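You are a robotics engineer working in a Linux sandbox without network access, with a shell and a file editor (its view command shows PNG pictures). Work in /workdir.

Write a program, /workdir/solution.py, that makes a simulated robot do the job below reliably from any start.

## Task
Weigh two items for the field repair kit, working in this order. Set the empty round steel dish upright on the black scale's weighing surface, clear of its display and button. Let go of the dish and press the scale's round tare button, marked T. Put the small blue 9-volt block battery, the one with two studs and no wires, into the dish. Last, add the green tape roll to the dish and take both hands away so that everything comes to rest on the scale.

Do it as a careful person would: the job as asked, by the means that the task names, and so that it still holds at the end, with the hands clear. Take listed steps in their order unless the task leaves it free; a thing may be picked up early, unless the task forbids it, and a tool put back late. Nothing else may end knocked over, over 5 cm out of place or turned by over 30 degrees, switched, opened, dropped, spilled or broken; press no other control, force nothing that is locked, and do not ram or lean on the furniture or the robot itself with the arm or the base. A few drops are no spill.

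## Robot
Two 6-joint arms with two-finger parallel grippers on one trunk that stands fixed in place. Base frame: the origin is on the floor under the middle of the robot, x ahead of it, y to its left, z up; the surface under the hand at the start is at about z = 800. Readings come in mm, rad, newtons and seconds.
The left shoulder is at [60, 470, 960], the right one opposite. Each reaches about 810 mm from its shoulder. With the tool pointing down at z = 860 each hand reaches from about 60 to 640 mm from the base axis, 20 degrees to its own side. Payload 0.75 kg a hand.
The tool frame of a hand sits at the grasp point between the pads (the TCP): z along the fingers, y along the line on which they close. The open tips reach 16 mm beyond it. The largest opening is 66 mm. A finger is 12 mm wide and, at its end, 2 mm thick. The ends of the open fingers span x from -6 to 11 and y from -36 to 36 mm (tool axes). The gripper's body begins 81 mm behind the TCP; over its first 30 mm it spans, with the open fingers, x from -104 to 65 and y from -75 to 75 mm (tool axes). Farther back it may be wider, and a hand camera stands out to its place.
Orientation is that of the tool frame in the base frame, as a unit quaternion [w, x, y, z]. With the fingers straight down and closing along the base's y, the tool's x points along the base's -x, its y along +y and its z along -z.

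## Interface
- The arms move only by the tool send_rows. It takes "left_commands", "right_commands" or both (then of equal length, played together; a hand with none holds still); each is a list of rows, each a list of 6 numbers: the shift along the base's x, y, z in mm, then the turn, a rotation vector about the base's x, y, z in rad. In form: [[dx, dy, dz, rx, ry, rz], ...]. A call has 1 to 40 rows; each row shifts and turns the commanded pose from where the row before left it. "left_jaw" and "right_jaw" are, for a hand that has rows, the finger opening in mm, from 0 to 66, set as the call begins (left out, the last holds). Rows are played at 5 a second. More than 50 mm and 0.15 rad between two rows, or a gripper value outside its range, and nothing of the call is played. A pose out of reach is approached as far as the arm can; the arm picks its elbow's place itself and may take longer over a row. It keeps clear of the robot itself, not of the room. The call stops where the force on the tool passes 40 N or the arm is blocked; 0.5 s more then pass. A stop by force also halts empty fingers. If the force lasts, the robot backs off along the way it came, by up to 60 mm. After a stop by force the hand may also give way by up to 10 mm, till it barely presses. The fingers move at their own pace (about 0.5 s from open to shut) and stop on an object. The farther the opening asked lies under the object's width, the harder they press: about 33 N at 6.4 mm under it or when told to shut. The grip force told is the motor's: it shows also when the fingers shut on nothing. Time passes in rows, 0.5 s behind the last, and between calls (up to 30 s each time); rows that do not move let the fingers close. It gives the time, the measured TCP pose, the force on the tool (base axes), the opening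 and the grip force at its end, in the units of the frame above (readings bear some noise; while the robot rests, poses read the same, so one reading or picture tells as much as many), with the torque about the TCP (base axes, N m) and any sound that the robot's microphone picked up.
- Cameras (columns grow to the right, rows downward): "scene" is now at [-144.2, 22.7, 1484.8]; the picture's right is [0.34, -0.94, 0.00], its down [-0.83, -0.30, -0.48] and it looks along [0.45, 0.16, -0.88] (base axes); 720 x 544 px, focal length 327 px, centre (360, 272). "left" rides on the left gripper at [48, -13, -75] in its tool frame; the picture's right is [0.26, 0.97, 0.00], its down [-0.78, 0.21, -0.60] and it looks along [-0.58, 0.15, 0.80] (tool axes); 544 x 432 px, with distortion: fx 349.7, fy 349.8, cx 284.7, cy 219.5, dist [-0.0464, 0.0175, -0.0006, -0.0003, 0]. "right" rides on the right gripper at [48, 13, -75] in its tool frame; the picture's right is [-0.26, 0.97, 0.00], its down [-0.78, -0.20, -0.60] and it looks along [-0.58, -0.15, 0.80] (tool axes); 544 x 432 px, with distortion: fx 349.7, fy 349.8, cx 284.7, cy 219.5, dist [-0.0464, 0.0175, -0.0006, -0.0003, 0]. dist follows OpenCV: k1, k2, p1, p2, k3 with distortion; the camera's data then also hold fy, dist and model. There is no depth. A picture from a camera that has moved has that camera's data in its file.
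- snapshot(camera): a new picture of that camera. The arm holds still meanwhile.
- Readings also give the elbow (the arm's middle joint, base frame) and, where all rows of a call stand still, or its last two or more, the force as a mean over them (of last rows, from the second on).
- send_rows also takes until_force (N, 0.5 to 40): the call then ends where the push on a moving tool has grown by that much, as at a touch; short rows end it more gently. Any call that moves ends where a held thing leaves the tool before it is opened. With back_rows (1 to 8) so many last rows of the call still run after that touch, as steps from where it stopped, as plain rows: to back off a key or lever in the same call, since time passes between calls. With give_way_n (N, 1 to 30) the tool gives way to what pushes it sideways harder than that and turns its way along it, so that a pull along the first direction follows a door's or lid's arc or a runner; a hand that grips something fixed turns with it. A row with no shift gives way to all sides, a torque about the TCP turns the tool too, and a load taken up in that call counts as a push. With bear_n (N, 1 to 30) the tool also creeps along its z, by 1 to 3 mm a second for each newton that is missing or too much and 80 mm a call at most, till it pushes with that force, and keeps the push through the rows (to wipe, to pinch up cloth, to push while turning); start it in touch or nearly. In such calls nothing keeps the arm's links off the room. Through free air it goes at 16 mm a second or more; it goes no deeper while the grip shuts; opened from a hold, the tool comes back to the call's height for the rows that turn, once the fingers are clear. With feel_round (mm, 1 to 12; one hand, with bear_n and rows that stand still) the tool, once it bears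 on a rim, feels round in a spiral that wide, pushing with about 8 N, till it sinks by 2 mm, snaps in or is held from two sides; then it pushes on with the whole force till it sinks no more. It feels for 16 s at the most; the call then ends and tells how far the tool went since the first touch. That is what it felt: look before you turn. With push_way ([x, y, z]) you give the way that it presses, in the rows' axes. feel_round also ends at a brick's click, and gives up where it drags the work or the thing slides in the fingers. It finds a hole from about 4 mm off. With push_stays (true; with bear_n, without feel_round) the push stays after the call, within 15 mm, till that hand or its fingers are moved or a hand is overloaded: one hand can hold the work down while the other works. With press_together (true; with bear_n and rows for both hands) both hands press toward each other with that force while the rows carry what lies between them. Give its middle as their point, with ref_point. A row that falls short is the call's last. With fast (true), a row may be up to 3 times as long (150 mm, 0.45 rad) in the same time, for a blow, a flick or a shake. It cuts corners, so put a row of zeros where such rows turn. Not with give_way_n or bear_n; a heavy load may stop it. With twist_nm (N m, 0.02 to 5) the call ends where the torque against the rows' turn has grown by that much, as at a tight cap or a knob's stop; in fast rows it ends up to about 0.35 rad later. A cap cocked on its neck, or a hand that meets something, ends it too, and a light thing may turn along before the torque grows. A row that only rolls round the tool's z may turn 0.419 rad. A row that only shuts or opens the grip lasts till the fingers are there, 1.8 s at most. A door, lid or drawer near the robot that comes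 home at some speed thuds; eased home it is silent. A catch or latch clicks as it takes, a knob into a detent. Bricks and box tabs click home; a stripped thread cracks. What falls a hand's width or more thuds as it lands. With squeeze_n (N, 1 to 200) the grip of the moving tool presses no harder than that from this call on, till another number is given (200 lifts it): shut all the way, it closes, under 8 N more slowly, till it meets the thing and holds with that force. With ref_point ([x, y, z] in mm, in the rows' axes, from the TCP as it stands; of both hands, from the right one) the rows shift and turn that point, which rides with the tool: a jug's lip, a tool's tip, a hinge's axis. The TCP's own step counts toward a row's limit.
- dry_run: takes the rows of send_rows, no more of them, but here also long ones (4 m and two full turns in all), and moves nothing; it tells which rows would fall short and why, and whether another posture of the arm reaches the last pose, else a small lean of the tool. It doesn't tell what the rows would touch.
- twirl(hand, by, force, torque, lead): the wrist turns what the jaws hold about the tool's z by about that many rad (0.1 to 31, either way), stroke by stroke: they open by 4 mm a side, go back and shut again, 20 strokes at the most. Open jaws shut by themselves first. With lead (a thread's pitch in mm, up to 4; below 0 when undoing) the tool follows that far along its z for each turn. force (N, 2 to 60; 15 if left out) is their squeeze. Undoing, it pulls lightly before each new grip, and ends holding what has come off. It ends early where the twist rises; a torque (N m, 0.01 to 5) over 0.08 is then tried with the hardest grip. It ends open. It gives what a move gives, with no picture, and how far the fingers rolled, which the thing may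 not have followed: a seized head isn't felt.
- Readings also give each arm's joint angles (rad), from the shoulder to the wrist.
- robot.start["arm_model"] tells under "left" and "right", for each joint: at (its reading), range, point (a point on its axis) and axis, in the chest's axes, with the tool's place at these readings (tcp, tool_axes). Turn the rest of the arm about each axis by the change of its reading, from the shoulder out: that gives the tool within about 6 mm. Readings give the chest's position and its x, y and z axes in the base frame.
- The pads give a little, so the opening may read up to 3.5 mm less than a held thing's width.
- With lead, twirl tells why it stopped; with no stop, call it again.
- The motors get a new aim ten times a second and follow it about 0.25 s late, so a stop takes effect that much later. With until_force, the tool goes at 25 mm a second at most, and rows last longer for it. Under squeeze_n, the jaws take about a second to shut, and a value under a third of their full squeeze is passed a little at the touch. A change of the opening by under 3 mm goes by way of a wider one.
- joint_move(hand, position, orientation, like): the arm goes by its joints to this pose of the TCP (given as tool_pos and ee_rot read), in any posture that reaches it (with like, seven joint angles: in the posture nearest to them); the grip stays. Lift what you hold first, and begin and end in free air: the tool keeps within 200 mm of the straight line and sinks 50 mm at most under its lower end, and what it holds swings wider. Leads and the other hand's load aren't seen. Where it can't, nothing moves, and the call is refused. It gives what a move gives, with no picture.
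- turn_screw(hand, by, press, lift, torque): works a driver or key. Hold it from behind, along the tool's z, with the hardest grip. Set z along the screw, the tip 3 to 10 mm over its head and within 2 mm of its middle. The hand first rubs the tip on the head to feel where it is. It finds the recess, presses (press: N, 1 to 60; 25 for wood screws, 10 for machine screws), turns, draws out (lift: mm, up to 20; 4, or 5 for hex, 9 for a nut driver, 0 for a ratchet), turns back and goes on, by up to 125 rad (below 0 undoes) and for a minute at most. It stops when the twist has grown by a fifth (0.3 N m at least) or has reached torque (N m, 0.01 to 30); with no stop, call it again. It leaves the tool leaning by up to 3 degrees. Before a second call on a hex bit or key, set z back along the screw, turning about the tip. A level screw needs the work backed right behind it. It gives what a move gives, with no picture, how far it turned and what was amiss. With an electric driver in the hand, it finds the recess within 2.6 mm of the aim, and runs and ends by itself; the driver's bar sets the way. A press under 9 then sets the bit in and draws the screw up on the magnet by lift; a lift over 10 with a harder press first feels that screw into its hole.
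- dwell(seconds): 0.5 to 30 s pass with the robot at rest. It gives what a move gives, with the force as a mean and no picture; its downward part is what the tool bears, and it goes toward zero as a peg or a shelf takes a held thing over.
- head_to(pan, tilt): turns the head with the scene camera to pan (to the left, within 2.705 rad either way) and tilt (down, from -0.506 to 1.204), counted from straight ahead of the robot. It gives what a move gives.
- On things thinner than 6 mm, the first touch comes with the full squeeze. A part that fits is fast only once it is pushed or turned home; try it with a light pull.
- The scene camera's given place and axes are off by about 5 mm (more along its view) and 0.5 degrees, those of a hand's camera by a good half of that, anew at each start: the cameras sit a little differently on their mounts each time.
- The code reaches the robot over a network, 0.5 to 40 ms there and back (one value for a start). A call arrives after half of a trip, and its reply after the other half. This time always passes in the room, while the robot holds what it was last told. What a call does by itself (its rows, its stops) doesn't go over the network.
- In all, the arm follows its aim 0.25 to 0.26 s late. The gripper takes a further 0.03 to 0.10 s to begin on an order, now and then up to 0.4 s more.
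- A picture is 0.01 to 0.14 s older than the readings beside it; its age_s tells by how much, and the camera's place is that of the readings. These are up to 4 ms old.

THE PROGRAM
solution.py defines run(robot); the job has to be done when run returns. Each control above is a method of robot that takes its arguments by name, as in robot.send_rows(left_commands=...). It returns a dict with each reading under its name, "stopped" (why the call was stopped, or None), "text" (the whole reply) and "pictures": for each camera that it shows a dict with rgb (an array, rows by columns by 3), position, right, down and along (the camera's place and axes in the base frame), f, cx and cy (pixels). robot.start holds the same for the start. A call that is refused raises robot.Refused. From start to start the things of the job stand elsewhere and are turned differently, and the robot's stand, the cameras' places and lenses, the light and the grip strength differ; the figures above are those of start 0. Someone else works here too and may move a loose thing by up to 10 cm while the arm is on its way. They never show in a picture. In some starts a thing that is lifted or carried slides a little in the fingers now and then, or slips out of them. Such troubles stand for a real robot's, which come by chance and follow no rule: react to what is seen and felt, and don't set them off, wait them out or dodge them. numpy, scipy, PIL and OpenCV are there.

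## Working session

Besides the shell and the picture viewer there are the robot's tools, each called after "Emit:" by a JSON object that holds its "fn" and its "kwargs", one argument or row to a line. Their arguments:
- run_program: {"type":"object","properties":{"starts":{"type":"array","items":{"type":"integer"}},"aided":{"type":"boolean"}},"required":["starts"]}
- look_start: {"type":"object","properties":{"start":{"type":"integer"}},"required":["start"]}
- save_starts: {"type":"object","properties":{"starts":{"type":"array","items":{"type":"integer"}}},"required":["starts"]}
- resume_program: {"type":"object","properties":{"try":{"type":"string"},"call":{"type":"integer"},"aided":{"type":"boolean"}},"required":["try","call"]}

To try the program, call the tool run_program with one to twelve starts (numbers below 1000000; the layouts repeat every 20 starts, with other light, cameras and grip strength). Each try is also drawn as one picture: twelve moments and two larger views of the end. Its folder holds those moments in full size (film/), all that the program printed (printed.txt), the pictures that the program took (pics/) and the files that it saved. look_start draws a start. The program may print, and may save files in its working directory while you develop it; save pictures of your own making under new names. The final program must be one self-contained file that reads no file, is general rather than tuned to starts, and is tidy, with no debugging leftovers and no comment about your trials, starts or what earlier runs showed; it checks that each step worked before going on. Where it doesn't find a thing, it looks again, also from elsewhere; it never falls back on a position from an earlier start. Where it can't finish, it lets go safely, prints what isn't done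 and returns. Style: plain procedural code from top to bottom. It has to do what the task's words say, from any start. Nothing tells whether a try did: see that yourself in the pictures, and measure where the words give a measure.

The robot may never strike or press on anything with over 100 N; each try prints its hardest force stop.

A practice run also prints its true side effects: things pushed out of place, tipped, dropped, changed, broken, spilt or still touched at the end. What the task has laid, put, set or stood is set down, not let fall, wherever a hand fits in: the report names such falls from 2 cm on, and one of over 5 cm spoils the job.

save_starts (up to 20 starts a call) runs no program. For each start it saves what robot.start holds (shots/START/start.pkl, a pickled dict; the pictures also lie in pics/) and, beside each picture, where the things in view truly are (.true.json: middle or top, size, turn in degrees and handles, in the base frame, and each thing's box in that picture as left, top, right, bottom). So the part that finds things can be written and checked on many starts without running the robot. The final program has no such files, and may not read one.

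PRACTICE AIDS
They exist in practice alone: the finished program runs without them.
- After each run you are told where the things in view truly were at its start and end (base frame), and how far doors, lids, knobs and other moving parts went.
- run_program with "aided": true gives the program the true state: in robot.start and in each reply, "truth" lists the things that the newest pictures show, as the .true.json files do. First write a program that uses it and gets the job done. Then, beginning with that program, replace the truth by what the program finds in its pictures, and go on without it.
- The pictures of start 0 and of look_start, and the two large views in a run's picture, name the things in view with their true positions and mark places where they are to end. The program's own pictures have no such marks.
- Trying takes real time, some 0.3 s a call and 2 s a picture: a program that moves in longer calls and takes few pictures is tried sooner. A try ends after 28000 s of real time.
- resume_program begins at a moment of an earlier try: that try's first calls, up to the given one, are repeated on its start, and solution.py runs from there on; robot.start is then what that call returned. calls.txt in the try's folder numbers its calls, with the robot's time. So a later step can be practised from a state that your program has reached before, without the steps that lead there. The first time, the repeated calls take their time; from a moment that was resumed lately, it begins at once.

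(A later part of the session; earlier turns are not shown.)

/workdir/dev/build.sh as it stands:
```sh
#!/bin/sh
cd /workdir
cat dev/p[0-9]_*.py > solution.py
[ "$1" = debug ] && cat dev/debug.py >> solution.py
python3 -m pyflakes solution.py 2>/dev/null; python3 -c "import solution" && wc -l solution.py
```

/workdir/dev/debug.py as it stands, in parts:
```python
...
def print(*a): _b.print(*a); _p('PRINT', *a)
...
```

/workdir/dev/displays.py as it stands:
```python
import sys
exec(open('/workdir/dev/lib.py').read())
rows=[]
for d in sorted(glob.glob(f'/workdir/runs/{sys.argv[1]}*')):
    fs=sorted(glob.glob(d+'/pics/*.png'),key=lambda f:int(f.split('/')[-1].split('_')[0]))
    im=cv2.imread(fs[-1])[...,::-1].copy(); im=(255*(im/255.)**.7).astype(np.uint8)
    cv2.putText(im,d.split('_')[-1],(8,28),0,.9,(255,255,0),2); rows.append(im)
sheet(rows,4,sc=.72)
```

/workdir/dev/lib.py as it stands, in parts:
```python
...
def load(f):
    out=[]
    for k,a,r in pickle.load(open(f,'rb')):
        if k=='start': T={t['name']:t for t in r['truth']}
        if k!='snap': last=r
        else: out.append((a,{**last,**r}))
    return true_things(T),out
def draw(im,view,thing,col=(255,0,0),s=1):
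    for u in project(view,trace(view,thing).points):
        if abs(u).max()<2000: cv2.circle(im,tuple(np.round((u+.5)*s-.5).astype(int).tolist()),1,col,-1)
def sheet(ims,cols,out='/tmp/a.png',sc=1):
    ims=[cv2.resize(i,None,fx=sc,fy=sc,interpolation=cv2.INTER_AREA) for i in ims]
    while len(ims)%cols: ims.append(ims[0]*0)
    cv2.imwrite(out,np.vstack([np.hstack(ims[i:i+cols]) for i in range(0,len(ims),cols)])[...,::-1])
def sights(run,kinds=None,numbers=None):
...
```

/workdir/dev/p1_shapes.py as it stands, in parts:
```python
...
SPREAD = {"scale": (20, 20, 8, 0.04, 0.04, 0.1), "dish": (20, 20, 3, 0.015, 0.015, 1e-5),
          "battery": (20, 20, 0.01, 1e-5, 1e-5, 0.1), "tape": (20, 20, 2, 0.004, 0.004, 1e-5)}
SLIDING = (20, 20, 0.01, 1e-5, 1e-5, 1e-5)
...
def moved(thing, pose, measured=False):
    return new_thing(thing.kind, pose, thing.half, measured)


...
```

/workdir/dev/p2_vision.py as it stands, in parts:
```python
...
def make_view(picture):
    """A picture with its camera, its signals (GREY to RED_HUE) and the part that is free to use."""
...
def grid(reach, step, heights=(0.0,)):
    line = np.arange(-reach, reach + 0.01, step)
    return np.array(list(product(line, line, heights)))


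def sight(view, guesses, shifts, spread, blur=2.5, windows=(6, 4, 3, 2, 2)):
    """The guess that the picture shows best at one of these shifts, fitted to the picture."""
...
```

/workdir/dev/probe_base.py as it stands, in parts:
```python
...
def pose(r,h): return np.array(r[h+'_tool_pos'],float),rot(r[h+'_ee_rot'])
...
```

```bash
cd /workdir; cat > /tmp/cd.py <<'EOF'
exec(open('/workdir/dev/lib.py').read())
import os,re
cases=[]
for run in sorted(glob.glob('/workdir/runs/01[5-9]*')+glob.glob('/workdir/runs/02[0-7]*')+glob.glob('/workdir/runs/030*')):
    if not os.path.exists(run+'/log.pkl'): continue
    L=open(run+'/debug.txt').read().split('\n')
    ns=[int(L[i+1].split()[1]) for i,l in enumerate(L) if l.startswith('CHECK_DISH') and L[i+1].startswith('SEE')]
    if ns:
        for S in sights(run,numbers=ns): cases.append((run.split('/')[-1]+':%d'%S.n,S.view,S.guesses[0],S))
# the false alarm, with the corrections of the repeated run
name,v,g,S=[c for c in cases if c[0]=='030_start411:13'][0]
log=pickle.load(open('/workdir/runs/030_start411/log.pkl','rb'))
files=sorted((f for f in glob.glob('/workdir/runs/030_start411/pics/*.png') if '/000_' not in f),key=lambda f:int(f.split('/')[-1].split('_')[0]))
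pic=dict(zip([c for c,n,a,r in log if n=='snapshot'],files))[94]
raw=make_view({**json.load(open(pic[:-3]+'json')),'rgb':S.rgb})
f='/workdir/runs/029_start411/pics/112_left.png'; rgb=cv2.imread(f)[...,::-1].copy()
w=make_view({**json.load(open(f[:-3]+'json')),'rgb':rgb})
print(raw.pose[0],w.pose[0],raw.pose[1][:,2],w.pose[1][:,2])
w.pose=(w.pose[0]+v.pose[0]-raw.pose[0], v.pose[1]@raw.pose[1].T@w.pose[1]); w.free=v.free
cases.append(('FALSE',w,moved(g,(np.array([400,-100,838.5]),np.eye(3))),None))
V={'slide':(grid(10,2.5),SLIDING),'free':(grid(10,2.5,(-4,0,4)),SPREAD['dish']),'free2':(grid(12.5,2.5,(-5,0,5)),(20,20,5,.015,.015,1e-5))}
rng=np.random.default_rng(0)
offs=[[ (r*np.array([np.cos(a),np.sin(a),0])) for r,a in zip((30,40,50,60,80,100),rng.uniform(0,6.28,6))] for c in cases]
for k,(sh,sp) in V.items():
    P=[];N=[]
    for (name,v,g,S),O in zip(cases,offs):
        s=sight(v,[g],sh,sp,windows=(6,4,3,3)); P.append((s.score,s.quality,s.shown))
        if name=='FALSE':
            print(k,'FALSE',s.pose[0]-g.pose[0],'%.2f %.2f %.2f'%(s.score,s.quality,s.shown))
            im=rgb.copy(); draw(im,v,g,(255,255,0)); draw(im,v,s); cv2.imwrite(f'/tmp/{k}.png',im[...,::-1])
        for o in O:
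            s=sight(v,[moved(g,(g.pose[0]+o,g.pose[1]))],sh,sp,windows=(6,4,3,3)); N.append((s.score,s.quality,s.shown))
    P=np.array(P);N=np.array(N)
    print(k,'pos s',np.sort(P[:,0])[:6].round(2).tolist(),'q',np.sort(P[:,1])[:8].round(2).tolist())
    for ts,tq in((.28,.5),(.25,.5),(.25,.6),(.28,.6),(.22,.55),(.28,.4)):
        al=lambda X:(X[:,2]>.12)&((X[:,1]<tq)|(X[:,0]<ts))
        print('   ',ts,tq,'false alarms',al(P).sum(),'of',len(P),'caught by distance',al(N).reshape(-1,6).mean(0).round(2).tolist(), 'unseen',(N[:,2]<=.12).mean().round(2))
sheet([cv2.imread(f'/tmp/{k}.png')[...,::-1] for k in V],3)
EOF
python3 /tmp/cd.py
```

```text
[332.8  -6.3 966.6] [333.7  -6.6 969.2] [ 0.5 -0.7 -0.5] [ 0.5 -0.7 -0.5]
slide FALSE [7.7 9.8 0. ] 0.60 0.84 0.28
slide pos s [0.29, 0.3, 0.35, 0.36, 0.37, 0.38] q [0.5, 0.52, 0.58, 0.59, 0.6, 0.6, 0.61, 0.64]
    0.28 0.5 false alarms 0 of 61 caught by distance [0.89, 0.9, 0.85, 0.69, 0.66, 0.61] unseen 0.17
    0.25 0.5 false alarms 0 of 61 caught by distance [0.87, 0.9, 0.85, 0.67, 0.66, 0.57] unseen 0.17
    0.25 0.6 false alarms 6 of 61 caught by distance [0.93, 0.97, 0.89, 0.7, 0.66, 0.59] unseen 0.17
    0.28 0.6 false alarms 6 of 61 caught by distance [0.95, 0.97, 0.89, 0.72, 0.66, 0.61] unseen 0.17
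    0.22 0.55 false alarms 2 of 61 caught by distance [0.92, 0.97, 0.87, 0.67, 0.66, 0.59] unseen 0.17
    0.28 0.4 false alarms 0 of 61 caught by distance [0.8, 0.8, 0.82, 0.64, 0.66, 0.61] unseen 0.17
free FALSE [7.7 9.6 1.4] 0.60 0.94 0.27
free pos s [0.35, 0.36, 0.38, 0.38, 0.42, 0.43] q [0.5, 0.55, 0.63, 0.73, 0.8, 0.84, 0.84, 0.86]
    0.28 0.5 false alarms 0 of 61 caught by distance [0.77, 0.87, 0.82, 0.66, 0.64, 0.62] unseen 0.16
    0.25 0.5 false alarms 0 of 61 caught by distance [0.75, 0.85, 0.79, 0.62, 0.64, 0.61] unseen 0.16
    0.25 0.6 false alarms 2 of 61 caught by distance [0.89, 0.93, 0.87, 0.72, 0.64, 0.61] unseen 0.16
    0.28 0.6 false alarms 2 of 61 caught by distance [0.89, 0.93, 0.89, 0.74, 0.64, 0.62] unseen 0.16
    0.22 0.55 false alarms 2 of 61 caught by distance [0.84, 0.9, 0.82, 0.67, 0.64, 0.61] unseen 0.16
    0.28 0.4 false alarms 0 of 61 caught by distance [0.59, 0.72, 0.79, 0.64, 0.64, 0.62] unseen 0.16
free2 FALSE [7.7 9.6 1.4] 0.60 0.94 0.27
free2 pos s [0.32, 0.37, 0.38, 0.38, 0.42, 0.42] q [0.44, 0.56, 0.66, 0.79, 0.83, 0.84, 0.86, 0.88]
    0.28 0.5 false alarms 1 of 61 caught by distance [0.67, 0.85, 0.79, 0.56, 0.66, 0.62] unseen 0.15
    0.25 0.5 false alarms 1 of 61 caught by distance [0.67, 0.84, 0.77, 0.51, 0.66, 0.61] unseen 0.15
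    0.25 0.6 false alarms 2 of 61 caught by distance [0.85, 0.89, 0.85, 0.7, 0.67, 0.61] unseen 0.15
    0.28 0.6 false alarms 2 of 61 caught by distance [0.85, 0.9, 0.85, 0.7, 0.67, 0.62] unseen 0.15
    0.22 0.55 false alarms 1 of 61 caught by distance [0.7, 0.84, 0.82, 0.64, 0.67, 0.59] unseen 0.15
    0.28 0.4 false alarms 0 of 61 caught by distance [0.39, 0.69, 0.77, 0.56, 0.64, 0.62] unseen 0.15
```

View /tmp/a.png

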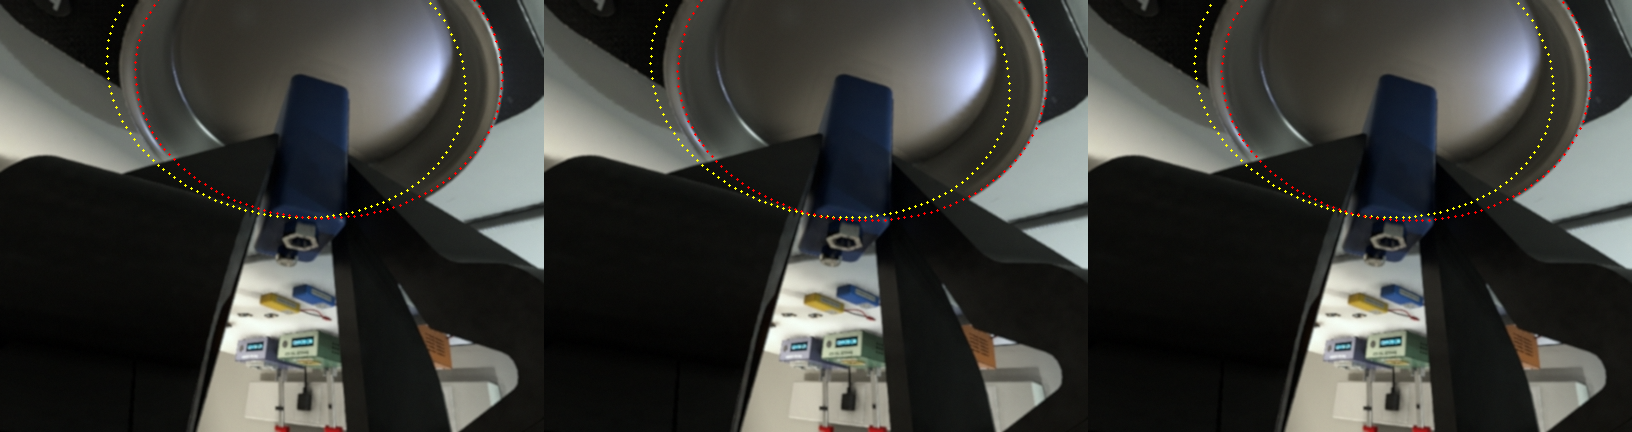

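```bash
cd /workdir; sh dev/build.sh; cmp solution.py runs/029_start419/solution.py && echo identical
```

```text
1178 solution.py
identical
```

Emit:
{"fn": "run_program", "kwargs": {
  "starts": [521,542,563,586,608,631,653,676,698,719],
  "aided": false
}}

```text
start 521: the program ran to its end; ended at 474 s after 281 calls; force stops 0; side effects: none; picture: runs/031_start521/film.png
truly, at the start (base frame, mm): parts dish middle [311.0, 55.0, 821.0], turned -143.0 degrees; parts scale pan top [398.0, -150.0, 818.0], turned -90.0 degrees; parts scale tare button middle [294.0, -205.0, 819.0], slid to -0.0 (shut 0.0, open 2.0); block battery middle [348.0, 205.0, 824.0], turned -93.0 degrees; insulating tape middle [377.0, 345.0, 809.0], turned 44.0 degrees; parts scale middle [380.0, -150.0, 809.0], turned -90.0 degrees; red battery plug middle [658.0, -59.0, 846.0], turned 162.0 degrees; black pack lead middle [674.0, -2.0, 851.0]; red pack lead middle [675.0, -2.0, 852.0]; purple battery pack middle [669.0, 5.0, 843.0], turned -88.0 degrees; black sleeved pack cable middle [654.0, 38.0, 834.0]; LED strip offcut middle [644.0, 38.0, 804.0]; axle carrier middle [676.0, 7.0, 823.0], turned -89.0 degrees; red balance lead middle [671.0, 50.0, 845.0]; clear balance plug middle [666.0, 76.0, 848.0], turned -151.0 degrees; sleeved voltage regulator middle [695.0, 5.0, 840.0], turned -90.0 degrees
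truly, at the end (base frame, mm): parts dish middle [400.0, -145.0, 839.0], turned -146.0 degrees; parts scale pan top [398.0, -150.0, 818.0], turned -90.0 degrees; parts scale tare button middle [294.0, -205.0, 819.0], slid to -0.0 (shut 0.0, open 2.0); block battery middle [365.0, -167.0, 856.0], turned -150.0 degrees; insulating tape middle [419.0, -136.0, 841.0], turned -5.0 degrees; bare spare frame middle [585.0, -604.0, 801.0], turned -70.0 degrees; flux brush middle [579.0, 600.0, 805.0], turned -10.0 degrees; purple pasted board middle [565.0, 715.0, 806.0], turned -98.0 degrees; bare spare frame middle [584.0, -730.0, 801.0], turned -20.0 degrees; yellow spare pack middle [670.0, -465.0, 808.0], turned 0.0 degrees; blue heat-proof board middle [575.0, 780.0, 802.0], turned -90.0 degrees
truly, parts that move: parts scale tare button slides from 0 (shut) to 2 (open) mm: -0 at the start, -0 to 2 on the way, -0 at the end
Trying again, as the right arm is held up.
While putting the battery back: the right arm is held up
Trying again, as the dish is not where it was.

start 542: the program ran to its end; ended at 463 s after 273 calls; force stops 0; side effects: none; picture: runs/031_start542/film.png
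truly, at the start (base frame, mm): parts dish middle [480.0, 94.0, 821.0], turned -67.0 degrees; parts scale pan top [448.0, -150.0, 818.0], turned -90.0 degrees; parts scale tare button middle [344.0, -205.0, 819.0], slid to -0.0 (shut 0.0, open 2.0); block battery middle [385.0, 300.0, 824.0], turned 96.0 degrees; insulating tape middle [528.0, 245.0, 809.0], turned -100.0 degrees; parts scale middle [430.0, -150.0, 809.0], turned -90.0 degrees
truly, at the end (base frame, mm): parts dish middle [445.0, -153.0, 839.0], turned 3.0 degrees; parts scale pan top [448.0, -150.0, 818.0], turned -90.0 degrees; parts scale tare button middle [344.0, -205.0, 819.0], slid to -0.0 (shut 0.0, open 2.0); block battery middle [477.0, -133.0, 856.0], turned 120.0 degrees; insulating tape middle [431.0, -139.0, 841.0], turned -103.0 degrees; bare spare frame middle [635.0, -604.0, 801.0], turned -70.0 degrees; flux brush middle [630.0, 600.0, 805.0], turned -10.0 degrees; purple pasted board middle [615.0, 715.0, 806.0], turned -98.0 degrees
truly, parts that move: parts scale tare button slides from 0 (shut) to 2 (open) mm: -0 at the start, -0 to 2 on the way, -0 at the end
Trying again, as the dish is not where it was.

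start 563: the program ran to its end; ended at 359 s after 208 calls; force stops 0; side effects: none; picture: runs/031_start563/film.png
truly, at the start (base frame, mm): parts dish middle [405.0, 147.0, 821.0], turned 74.0 degrees; parts scale pan top [398.0, -50.0, 818.0], turned -90.0 degrees; parts scale tare button middle [294.0, -105.0, 819.0], slid to -0.0 (shut 0.0, open 2.0); block battery middle [325.0, 417.0, 824.0], turned 27.0 degrees; insulating tape middle [409.0, 370.0, 809.0], turned 105.0 degrees; parts scale middle [380.0, -50.0, 809.0], turned -90.0 degrees; clear balance plug middle [666.0, 176.0, 848.0], turned -151.0 degrees; black sleeved pack cable middle [654.0, 138.0, 834.0]; red balance lead middle [671.0, 150.0, 845.0]; LED strip offcut middle [644.0, 138.0, 804.0]; red battery plug middle [658.0, 41.0, 846.0], turned 162.0 degrees; purple battery pack middle [669.0, 105.0, 843.0], turned -88.0 degrees; black pack lead middle [674.0, 98.0, 851.0]; red pack lead middle [675.0, 98.0, 852.0]
truly, at the end (base frame, mm): parts dish middle [398.0, -50.0, 839.0], turned 4.0 degrees; parts scale pan top [398.0, -50.0, 818.0], turned -90.0 degrees; parts scale tare button middle [294.0, -105.0, 819.0], slid to -0.0 (shut 0.0, open 2.0); block battery middle [380.0, -17.0, 856.0], turned -60.0 degrees; insulating tape middle [420.0, -65.0, 841.0], turned 50.0 degrees; bare spare frame middle [585.0, -504.0, 801.0], turned -70.0 degrees; bare spare frame middle [584.0, -630.0, 801.0], turned -20.0 degrees; flux brush middle [579.0, 700.0, 805.0], turned -10.0 degrees; purple pasted board middle [565.0, 815.0, 806.0], turned -98.0 degrees
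truly, parts that move: parts scale tare button slides from 0 (shut) to 2 (open) mm: -0 at the start, -0 to 2 on the way, -0 at the end

start 586: the program ran to its end; ended at 366 s after 217 calls; force stops 0; side effects: none; picture: runs/031_start586/film.png
truly, at the start (base frame, mm): parts dish middle [428.0, 184.0, 821.0], turned 93.0 degrees; parts scale pan top [448.0, -50.0, 818.0], turned -90.0 degrees; parts scale tare button middle [344.0, -105.0, 819.0], slid to -0.0 (shut 0.0, open 2.0); block battery middle [314.0, 186.0, 824.0], turned -1.0 degrees; insulating tape middle [488.0, 409.0, 809.0], turned -58.0 degrees; parts scale middle [430.0, -50.0, 809.0], turned -90.0 degrees
truly, at the end (base frame, mm): parts dish middle [449.0, -52.0, 839.0], turned 119.0 degrees; parts scale pan top [448.0, -50.0, 818.0], turned -90.0 degrees; parts scale tare button middle [344.0, -105.0, 819.0], slid to -0.0 (shut 0.0, open 2.0); block battery middle [432.0, -26.0, 856.0], turned -60.0 degrees; insulating tape middle [450.0, -77.0, 841.0], turned -113.0 degrees; bare spare frame middle [635.0, -504.0, 801.0], turned -70.0 degrees; bare spare frame middle [634.0, -630.0, 801.0], turned -20.0 degrees; flux brush middle [629.0, 700.0, 805.0], turned -10.0 degrees
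truly, parts that move: parts scale tare button slides from 0 (shut) to 2 (open) mm: -0 at the start, -0 to 2 on the way, -0 at the end

start 608: the program ran to its end; ended at 384 s after 228 calls; force stops 0; side effects: none; picture: runs/031_start608/film.png
truly, at the start (base frame, mm): parts dish middle [400.0, 110.0, 821.0], turned 150.0 degrees; parts scale pan top [398.0, -100.0, 818.0], turned -90.0 degrees; parts scale tare button middle [294.0, -155.0, 819.0], slid to -0.0 (shut 0.0, open 2.0); block battery middle [420.0, 340.0, 824.0], turned -157.0 degrees; insulating tape middle [335.0, 290.0, 809.0], turned 44.0 degrees; parts scale middle [380.0, -100.0, 809.0], turned -90.0 degrees; red battery plug middle [658.0, -9.0, 846.0], turned 162.0 degrees; black pack lead middle [674.0, 48.0, 851.0]; red pack lead middle [675.0, 48.0, 852.0]; purple battery pack middle [669.0, 55.0, 843.0], turned -88.0 degrees; black sleeved pack cable middle [654.0, 88.0, 834.0]
truly, at the end (base frame, mm): parts dish middle [397.0, -104.0, 839.0], turned -165.0 degrees; parts scale pan top [398.0, -100.0, 818.0], turned -90.0 degrees; parts scale tare button middle [294.0, -155.0, 819.0], slid to -0.0 (shut 0.0, open 2.0); block battery middle [411.0, -69.0, 856.0], turned 61.0 degrees; insulating tape middle [396.0, -118.0, 841.0], turned -47.0 degrees; bare spare frame middle [585.0, -554.0, 801.0], turned -70.0 degrees; flux brush middle [579.0, 650.0, 805.0], turned -10.0 degrees; bare spare frame middle [584.0, -680.0, 801.0], turned -20.0 degrees; purple pasted board middle [565.0, 765.0, 806.0], turned -98.0 degrees
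truly, parts that move: parts scale tare button slides from 0 (shut) to 2 (open) mm: -0 at the start, -0 to 2 on the way, -0 at the end
Trying again, as the dish is not where it was.

start 631: the program ran to its end; ended at 363 s after 219 calls; force stops 0; side effects: none; picture: runs/031_start631/film.png
truly, at the start (base frame, mm): parts dish middle [334.0, 128.0, 821.0], turned -78.0 degrees; parts scale pan top [398.0, -100.0, 818.0], turned -90.0 degrees; parts scale tare button middle [294.0, -155.0, 819.0], slid to -0.0 (shut 0.0, open 2.0); block battery middle [361.0, 296.0, 824.0], turned 140.0 degrees; insulating tape middle [465.0, 388.0, 809.0], turned 101.0 degrees; parts scale middle [380.0, -100.0, 809.0], turned -90.0 degrees; red battery plug middle [658.0, -9.0, 846.0], turned 162.0 degrees; black pack lead middle [674.0, 47.0, 851.0]; red pack lead middle [675.0, 47.0, 852.0]; purple battery pack middle [669.0, 54.0, 843.0], turned -88.0 degrees; LED strip offcut middle [644.0, 88.0, 804.0]; axle carrier middle [676.0, 57.0, 823.0], turned -89.0 degrees; sleeved voltage regulator middle [695.0, 55.0, 840.0], turned -90.0 degrees
truly, at the end (base frame, mm): parts dish middle [400.0, -96.0, 839.0], turned -157.0 degrees; parts scale pan top [398.0, -100.0, 818.0], turned -90.0 degrees; block battery middle [421.0, -62.0, 856.0], turned 150.0 degrees; insulating tape middle [379.0, -100.0, 841.0], turned 74.0 degrees; bare spare frame middle [585.0, -554.0, 801.0], turned -70.0 degrees; bare spare frame middle [584.0, -680.0, 801.0], turned -20.0 degrees; flux brush middle [580.0, 650.0, 805.0], turned -10.0 degrees; purple pasted board middle [565.0, 765.0, 806.0], turned -98.0 degrees
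truly, parts that move: parts scale tare button slides from 0 (shut) to 2 (open) mm: -0 at the start, -0 to 2 on the way, -0 at the end

start 653: the program ran to its end; ended at 376 s after 223 calls; force stops 0; side effects: none; picture: runs/031_start653/film.png
truly, at the start (base frame, mm): parts dish middle [302.0, -7.0, 821.0], turned -158.0 degrees; parts scale pan top [398.0, -200.0, 818.0], turned -90.0 degrees; parts scale tare button middle [294.0, -255.0, 819.0], slid to -0.0 (shut 0.0, open 2.0); block battery middle [251.0, 293.0, 824.0], turned 142.0 degrees; insulating tape middle [459.0, 85.0, 809.0], turned -69.0 degrees; parts scale middle [380.0, -200.0, 809.0], turned -90.0 degrees
truly, at the end (base frame, mm): parts dish middle [396.0, -200.0, 839.0], turned 166.0 degrees; parts scale pan top [398.0, -200.0, 818.0], turned -90.0 degrees; parts scale tare button middle [294.0, -255.0, 819.0], slid to -0.0 (shut 0.0, open 2.0); block battery middle [366.0, -217.0, 856.0], turned 31.0 degrees; insulating tape middle [413.0, -178.0, 841.0], turned -108.0 degrees; bare spare frame middle [585.0, -654.0, 801.0], turned -70.0 degrees; purple pasted board middle [565.0, 665.0, 806.0], turned -98.0 degrees; flux brush middle [579.0, 550.0, 805.0], turned -10.0 degrees; blue heat-proof board middle [575.0, 730.0, 802.0], turned -90.0 degrees; sponge middle [300.0, 900.0, 816.0]; green power board middle [575.0, 770.0, 809.0], turned -84.0 degrees; bare spare frame middle [584.0, -780.0, 801.0], turned -20.0 degrees; parts scale middle [380.0, -200.0, 809.0], turned -90.0 degrees; yellow spare pack middle [670.0, -515.0, 808.0], turned 0.0 degrees; blue spare pack middle [670.0, -445.0, 808.0], turned 0.0 degrees
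truly, parts that move: parts scale tare button slides from 0 (shut) to 2 (open) mm: -0 at the start, -0 to 2 on the way, -0 at the end

start 676: the program ran to its end; ended at 409 s after 249 calls; force stops 0; side effects: none; picture: runs/031_start676/film.png
truly, at the start (base frame, mm): parts dish middle [374.0, 171.0, 821.0], turned 60.0 degrees; parts scale pan top [448.0, -50.0, 818.0], turned -90.0 degrees; parts scale tare button middle [344.0, -105.0, 819.0], slid to -0.0 (shut 0.0, open 2.0); block battery middle [313.0, 392.0, 824.0], turned 42.0 degrees; insulating tape middle [537.0, 262.0, 809.0], turned 14.0 degrees; parts scale middle [430.0, -50.0, 809.0], turned -90.0 degrees
truly, at the end (base frame, mm): parts dish middle [453.0, -55.0, 839.0], turned -11.0 degrees; parts scale pan top [448.0, -50.0, 818.0], turned -90.0 degrees; parts scale tare button middle [344.0, -105.0, 819.0], slid to -0.0 (shut 0.0, open 2.0); block battery middle [436.0, -17.0, 856.0], turned -60.0 degrees; insulating tape middle [466.0, -70.0, 841.0], turned -17.0 degrees; bare spare frame middle [635.0, -504.0, 801.0], turned -70.0 degrees; bare spare frame middle [634.0, -630.0, 801.0], turned -20.0 degrees; flux brush middle [630.0, 700.0, 805.0], turned -10.0 degrees
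truly, parts that move: parts scale tare button slides from 0 (shut) to 2 (open) mm: -0 at the start, -0 to 2 on the way, -0 at the end
Trying again, as the fingers missed the dish.

start 698: the program ran to its end; ended at 424 s after 247 calls; force stops 0; side effects: none; picture: runs/031_start698/film.png
truly, at the start (base frame, mm): parts dish middle [369.0, 54.0, 821.0], turned -83.0 degrees; parts scale pan top [398.0, -150.0, 818.0], turned -90.0 degrees; parts scale tare button middle [294.0, -205.0, 819.0], slid to -0.0 (shut 0.0, open 2.0); block battery middle [301.0, 345.0, 824.0], turned -171.0 degrees; insulating tape middle [312.0, 200.0, 809.0], turned 177.0 degrees; parts scale middle [380.0, -150.0, 809.0], turned -90.0 degrees; red battery plug middle [658.0, -59.0, 846.0], turned 162.0 degrees; black pack lead middle [674.0, -2.0, 851.0]; red pack lead middle [675.0, -2.0, 852.0]; purple battery pack middle [669.0, 5.0, 843.0], turned -88.0 degrees; black sleeved pack cable middle [654.0, 38.0, 834.0]; axle carrier middle [676.0, 7.0, 823.0], turned -89.0 degrees; LED strip offcut middle [644.0, 38.0, 804.0]; red balance lead middle [671.0, 50.0, 845.0]; sleeved voltage regulator middle [695.0, 5.0, 840.0], turned -90.0 degrees; clear balance plug middle [666.0, 76.0, 848.0], turned -151.0 degrees
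truly, at the end (base frame, mm): parts dish middle [399.0, -145.0, 839.0], turned -68.0 degrees; parts scale pan top [398.0, -150.0, 818.0], turned -90.0 degrees; parts scale tare button middle [294.0, -205.0, 819.0], slid to -0.0 (shut 0.0, open 2.0); block battery middle [361.0, -162.0, 856.0], turned 32.0 degrees; insulating tape middle [422.0, -140.0, 841.0], turned 136.0 degrees; bare spare frame middle [585.0, -604.0, 801.0], turned -70.0 degrees; flux brush middle [579.0, 600.0, 805.0], turned -10.0 degrees; purple pasted board middle [565.0, 715.0, 806.0], turned -98.0 degrees; bare spare frame middle [584.0, -730.0, 801.0], turned -20.0 degrees; blue heat-proof board middle [575.0, 780.0, 802.0], turned -90.0 degrees
truly, parts that move: parts scale tare button slides from 0 (shut) to 2 (open) mm: -0 at the start, -0 to 1.9 on the way, -0 at the end
Trying again, as the dish is not where it was.

start 719: the program ran to its end; ended at 396 s after 239 calls; force stops 0; side effects: none; picture: runs/031_start719/film.png
truly, at the start (base frame, mm): parts dish middle [494.0, 98.0, 821.0], turned -100.0 degrees; parts scale pan top [448.0, -100.0, 818.0], turned -90.0 degrees; parts scale tare button middle [344.0, -155.0, 819.0], slid to -0.0 (shut 0.0, open 2.0); block battery middle [361.0, 158.0, 824.0], turned 60.0 degrees; insulating tape middle [425.0, 251.0, 809.0], turned 131.0 degrees; parts scale middle [430.0, -100.0, 809.0], turned -90.0 degrees; clear balance plug middle [716.0, 126.0, 848.0], turned -151.0 degrees; black sleeved pack cable middle [704.0, 88.0, 834.0]; red balance lead middle [721.0, 100.0, 845.0]; LED strip offcut middle [694.0, 88.0, 804.0]; red battery plug middle [708.0, -9.0, 846.0], turned 162.0 degrees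; purple battery pack middle [719.0, 55.0, 843.0], turned -88.0 degrees; black pack lead middle [724.0, 48.0, 851.0]; red pack lead middle [725.0, 48.0, 852.0]; axle carrier middle [726.0, 57.0, 823.0], turned -89.0 degrees
truly, at the end (base frame, mm): parts dish middle [448.0, -100.0, 839.0], turned -60.0 degrees; parts scale pan top [448.0, -100.0, 818.0], turned -90.0 degrees; block battery middle [476.0, -79.0, 856.0], turned 32.0 degrees; insulating tape middle [422.0, -99.0, 841.0], turned 119.0 degrees; bare spare frame middle [635.0, -554.0, 801.0], turned -70.0 degrees; flux brush middle [629.0, 650.0, 805.0], turned -10.0 degrees; bare spare frame middle [634.0, -680.0, 801.0], turned -20.0 degrees
truly, parts that move: parts scale tare button slides from 0 (shut) to 2 (open) mm: -0 at the start, -0 to 2 on the way, -0 at the end
```

```bash
cd /workdir; python3 dev/displays.py 031; cp /tmp/a.png /tmp/disp.png; cat > dev/allpics.py <<'EOF'
import sys
exec(open('/workdir/dev/lib.py').read())
rows=[]
d=glob.glob(f'/workdir/runs/{sys.argv[1]}*')[0]; a,b=int(sys.argv[2]),int(sys.argv[3])
fs=sorted(glob.glob(f'{d}/pics/*.png'),key=lambda f:int(f.split('/')[-1].split('_')[0]))
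for f in fs[a:b]:
    im=cv2.imread(f)[...,::-1]
    if 'scene' in f: im=im[130:400,200:540]
    im=cv2.resize(im,(544,432)).copy(); im=(255*(im/255.)**.7).astype(np.uint8)
    cv2.putText(im,f.split('/')[-1][:-4],(8,40),0,1.4,(255,255,0),3); rows.append(im)
sheet(rows,7,out=sys.argv[4],sc=.42)
EOF
python3 dev/allpics.py 031_start521 5 47 /tmp/b.png; python3 dev/allpics.py 031_start676 5 26 /tmp/c.png
```

```text
(no output)
```

View /tmp/disp.png

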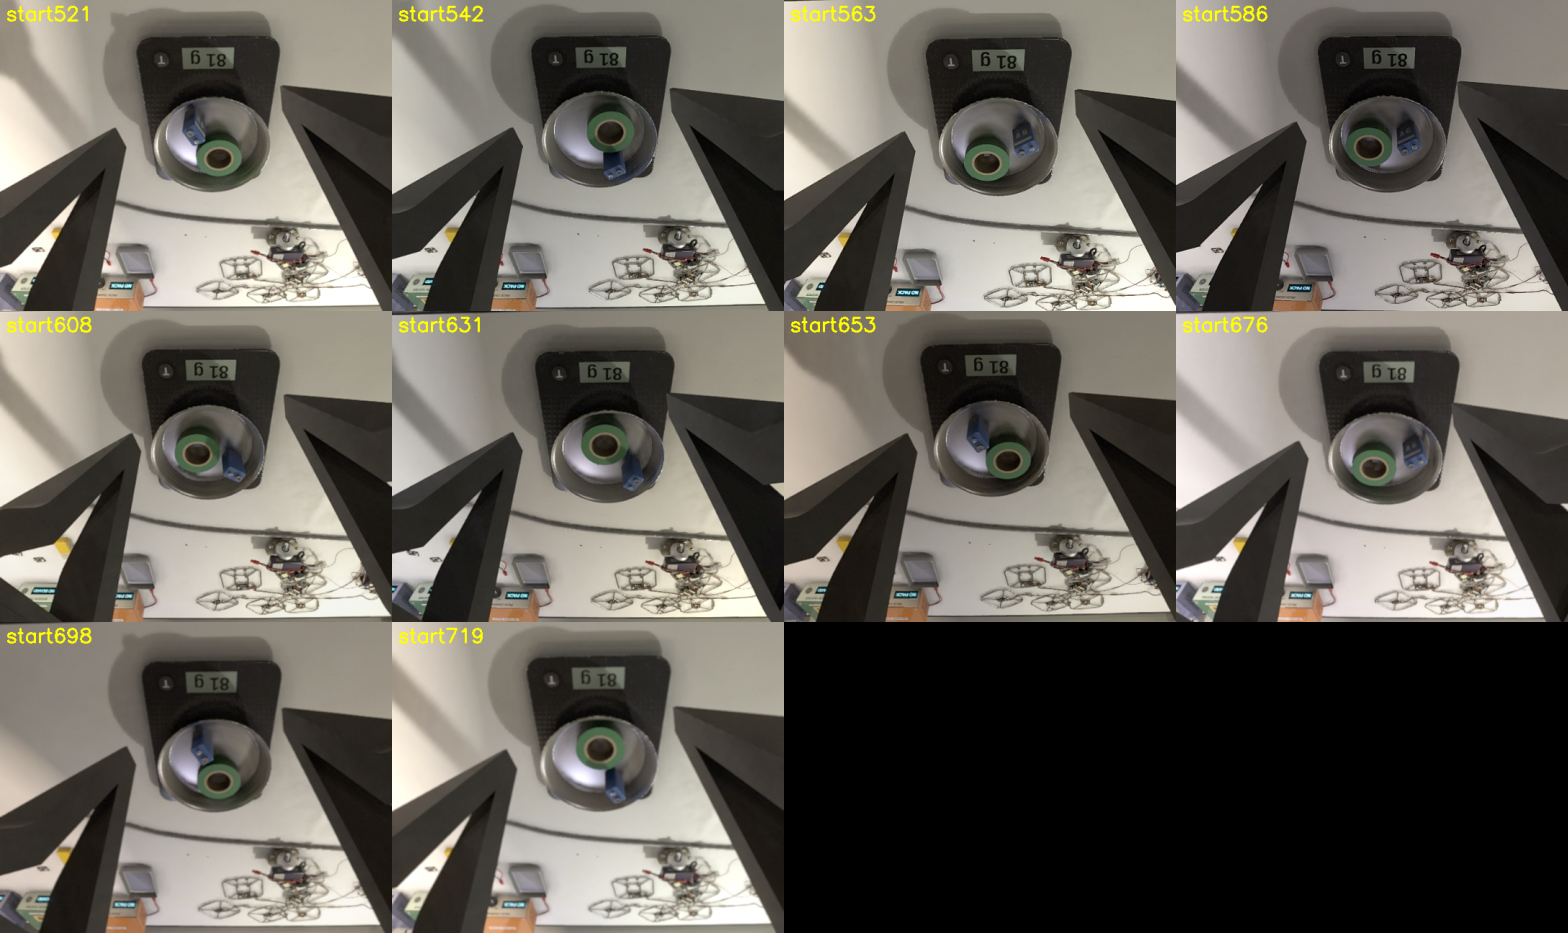

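View /tmp/b.png

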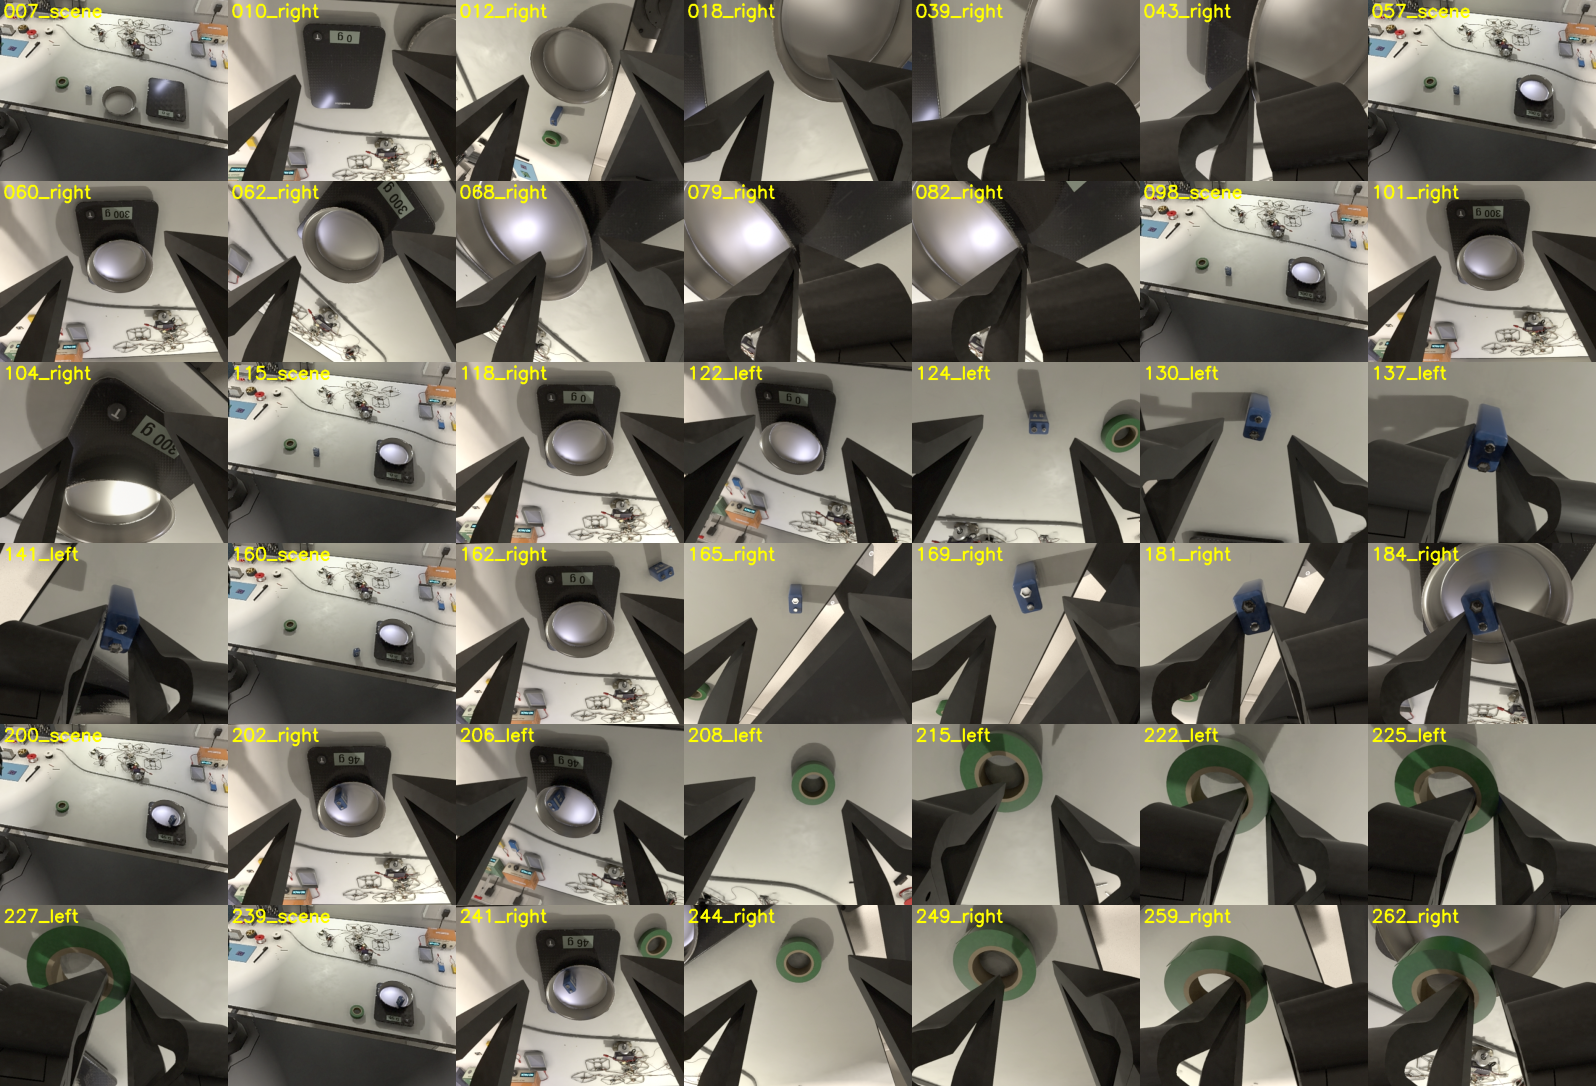

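View /tmp/c.png

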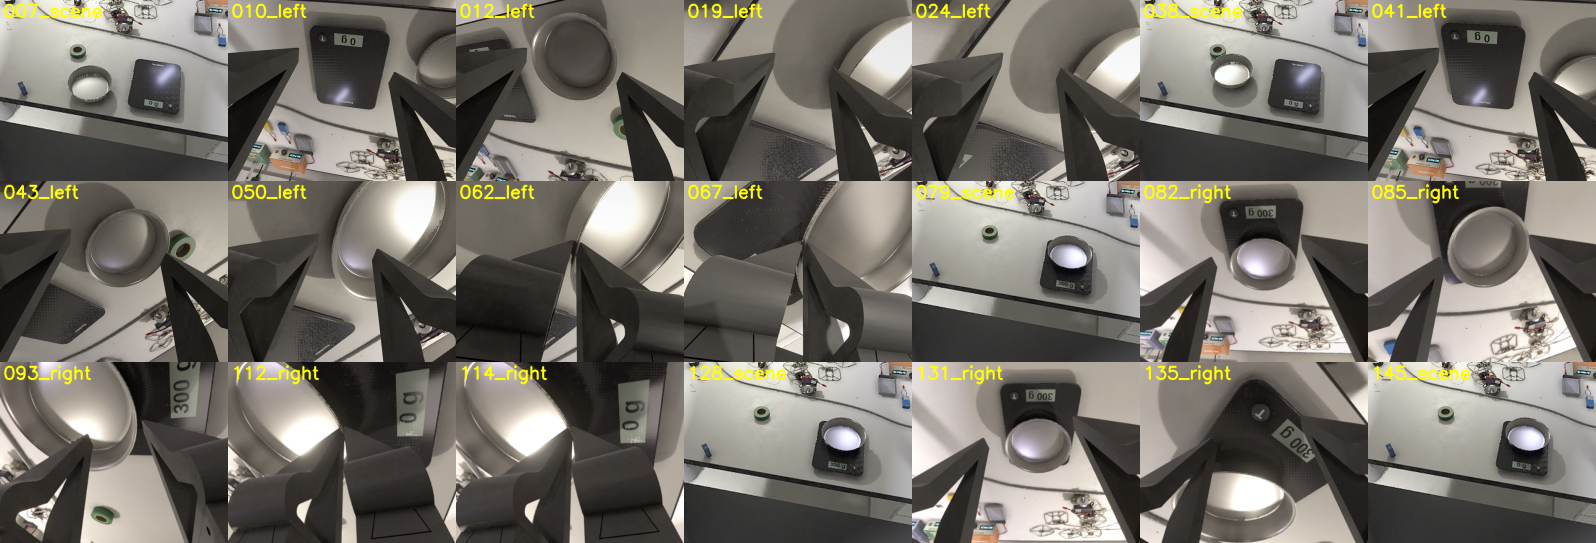

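```bash
cd /workdir; sh dev/build.sh debug; sed -n 152,172p runs/031_start521/calls.txt | tr '\n' ';'
```

```text
1260 solution.py
152 245.4 s send_rows;153 245.5 s snapshot;154 249.2 s send_rows;155 250.0 s send_rows;156 250.0 s snapshot;157 252.0 s send_rows;158 253.2 s send_rows;159 254.1 s send_rows;160 255.3 s send_rows;161 256.5 s send_rows;162 258.7 s send_rows;163 260.8 s send_rows;164 262.4 s send_rows;165 263.1 s send_rows;166 263.9 s send_rows;167 266.8 s send_rows;168 268.4 s send_rows;169 269.4 s head_to;170 269.4 s snapshot;171 280.2 s send_rows;172 280.2 s snapshot;
```

Emit:
{"fn": "run_program", "kwargs": {
  "starts": [521,676],
  "aided": true
}}

```text
start 521: the program ran to its end; ended at 394 s after 230 calls; force stops 0; side effects: none; picture: runs/032_start521/film.png
truly, at the start (base frame, mm): parts dish middle [311.0, 55.0, 821.0], turned -143.0 degrees; parts scale pan top [398.0, -150.0, 818.0], turned -90.0 degrees; parts scale tare button middle [294.0, -205.0, 819.0], slid to -0.0 (shut 0.0, open 2.0); block battery middle [348.0, 205.0, 824.0], turned -93.0 degrees; insulating tape middle [377.0, 345.0, 809.0], turned 44.0 degrees; parts scale middle [380.0, -150.0, 809.0], turned -90.0 degrees; red battery plug middle [658.0, -59.0, 846.0], turned 162.0 degrees; black pack lead middle [674.0, -2.0, 851.0]; red pack lead middle [675.0, -2.0, 852.0]; purple battery pack middle [669.0, 5.0, 843.0], turned -88.0 degrees; black sleeved pack cable middle [654.0, 38.0, 834.0]; LED strip offcut middle [644.0, 38.0, 804.0]; axle carrier middle [676.0, 7.0, 823.0], turned -89.0 degrees; red balance lead middle [671.0, 50.0, 845.0]; clear balance plug middle [666.0, 76.0, 848.0], turned -151.0 degrees; sleeved voltage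 regulator middle [695.0, 5.0, 840.0], turned -90.0 degrees
truly, at the end (base frame, mm): parts dish middle [398.0, -148.0, 839.0], turned -146.0 degrees; parts scale pan top [398.0, -150.0, 818.0], turned -90.0 degrees; parts scale tare button middle [294.0, -205.0, 819.0], slid to -0.0 (shut 0.0, open 2.0); block battery middle [435.0, -130.0, 856.0], turned -150.0 degrees; insulating tape middle [383.0, -137.0, 841.0], turned 18.0 degrees; bare spare frame middle [585.0, -604.0, 801.0], turned -70.0 degrees; flux brush middle [579.0, 600.0, 805.0], turned -10.0 degrees; purple pasted board middle [565.0, 715.0, 806.0], turned -98.0 degrees; bare spare frame middle [584.0, -730.0, 801.0], turned -20.0 degrees; yellow spare pack middle [670.0, -465.0, 808.0], turned 0.0 degrees; blue heat-proof board middle [575.0, 780.0, 802.0], turned -90.0 degrees
truly, parts that move: parts scale tare button slides from 0 (shut) to 2 (open) mm: -0 at the start, -0 to 2 on the way, -0 at the end
END calls 230 cpu 111

start 676: the program ran to its end; ended at 303 s after 167 calls; force stops 0; side effects: none; picture: runs/032_start676/film.png
truly, at the start (base frame, mm): parts dish middle [374.0, 171.0, 821.0], turned 60.0 degrees; parts scale pan top [448.0, -50.0, 818.0], turned -90.0 degrees; parts scale tare button middle [344.0, -105.0, 819.0], slid to -0.0 (shut 0.0, open 2.0); block battery middle [313.0, 392.0, 824.0], turned 42.0 degrees; insulating tape middle [537.0, 262.0, 809.0], turned 14.0 degrees; parts scale middle [430.0, -50.0, 809.0], turned -90.0 degrees
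truly, at the end (base frame, mm): parts dish middle [449.0, -47.0, 839.0], turned -17.0 degrees; parts scale pan top [448.0, -50.0, 818.0], turned -90.0 degrees; parts scale tare button middle [344.0, -105.0, 819.0], slid to -0.0 (shut 0.0, open 2.0); block battery middle [431.0, -15.0, 856.0], turned -58.0 degrees; insulating tape middle [454.0, -73.0, 841.0], turned -3.0 degrees; bare spare frame middle [635.0, -504.0, 801.0], turned -70.0 degrees; bare spare frame middle [634.0, -630.0, 801.0], turned -20.0 degrees; flux brush middle [630.0, 700.0, 805.0], turned -10.0 degrees
truly, parts that move: parts scale tare button slides from 0 (shut) to 2 (open) mm: -0 at the start, -0 to 2 on the way, -0 at the end
END calls 167 cpu 89
```

```bash
cd /workdir; cat > solution.py <<'EOF'
def run(robot):
    s = robot.start
    print({k: s[k] for k in s if k.startswith('right_') and 'joint' not in k}, s.get('stopped'))
    r = robot.snapshot(camera='right')
    for t in r.get('truth', []):
        if t['name'] in ('parts dish', 'block battery'):
            print(t['name'], t['centre'], t['tilt'])
EOF
```

```text
(no output)
```

Emit:
{"fn": "resume_program", "kwargs": {
  "try": "031_start521",
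  "call": 159,
  "aided": true
}}

```text
start 521: the program ran to its end; ended at 254 s after 1 calls; force stops 0; side effects: block battery is still touched; picture: runs/033_start521/film.png
truly, at the start (base frame, mm): parts dish middle [311.0, 55.0, 821.0], turned -143.0 degrees; parts scale pan top [398.0, -150.0, 818.0], turned -90.0 degrees; parts scale tare button middle [294.0, -205.0, 819.0], slid to -0.0 (shut 0.0, open 2.0); block battery middle [348.0, 205.0, 824.0], turned -93.0 degrees; insulating tape middle [377.0, 345.0, 809.0], turned 44.0 degrees; parts scale middle [380.0, -150.0, 809.0], turned -90.0 degrees; red battery plug middle [658.0, -59.0, 846.0], turned 162.0 degrees; black pack lead middle [674.0, -2.0, 851.0]; red pack lead middle [675.0, -2.0, 852.0]; purple battery pack middle [669.0, 5.0, 843.0], turned -88.0 degrees; black sleeved pack cable middle [654.0, 38.0, 834.0]; LED strip offcut middle [644.0, 38.0, 804.0]; axle carrier middle [676.0, 7.0, 823.0], turned -89.0 degrees; red balance lead middle [671.0, 50.0, 845.0]; clear balance plug middle [666.0, 76.0, 848.0], turned -151.0 degrees; sleeved voltage regulator middle [695.0, 5.0, 840.0], turned -90.0 degrees
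truly, at the end (base frame, mm): parts dish middle [397.0, -150.0, 839.0], turned -146.0 degrees; parts scale pan top [398.0, -150.0, 818.0], turned -90.0 degrees; parts scale tare button middle [294.0, -205.0, 819.0], slid to -0.0 (shut 0.0, open 2.0); block battery middle [369.0, -163.0, 856.0], turned -151.0 degrees; insulating tape middle [377.0, 345.0, 809.0], turned 44.0 degrees; parts scale middle [380.0, -150.0, 809.0], turned -90.0 degrees; red battery plug middle [658.0, -59.0, 846.0], turned 162.0 degrees; purple battery pack middle [669.0, 5.0, 843.0], turned -88.0 degrees; black pack lead middle [674.0, -2.0, 851.0]; red pack lead middle [675.0, -2.0, 852.0]; axle carrier middle [676.0, 7.0, 823.0], turned -89.0 degrees; LED strip offcut middle [644.0, 38.0, 804.0]; flux brush middle [579.0, 600.0, 805.0], turned -10.0 degrees; purple pasted board middle [565.0, 715.0, 806.0], turned -98.0 degrees; steel charging tray middle [765.0, -322.0, 809.0], turned -90.0 degrees; black shrink sleeve middle [645.0, 480.0, 802.0], turned 10.0 degrees
truly, parts that move: parts scale tare button slides from 0 (shut) to 2 (open) mm: -0 at the start, -0 to 2 on the way, -0 at the end
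{'right_tool_pos': [373.4, -158.7, 880.3], 'right_ee_rot': [0.068, -0.228, 0.971, 0.003], 'right_force': [-7.0, -8.5, 20.3], 'right_torque': [0.01, 0.11, 0.0], 'right_gripper_width': 16.4, 'right_grip_force': 26.4, 'right_elbow': [169.9, -356.8, 1224.9]} None
parts dish [397.0, -150.0, 839.0] 0
block battery [369.0, -163.0, 856.0] 2
```

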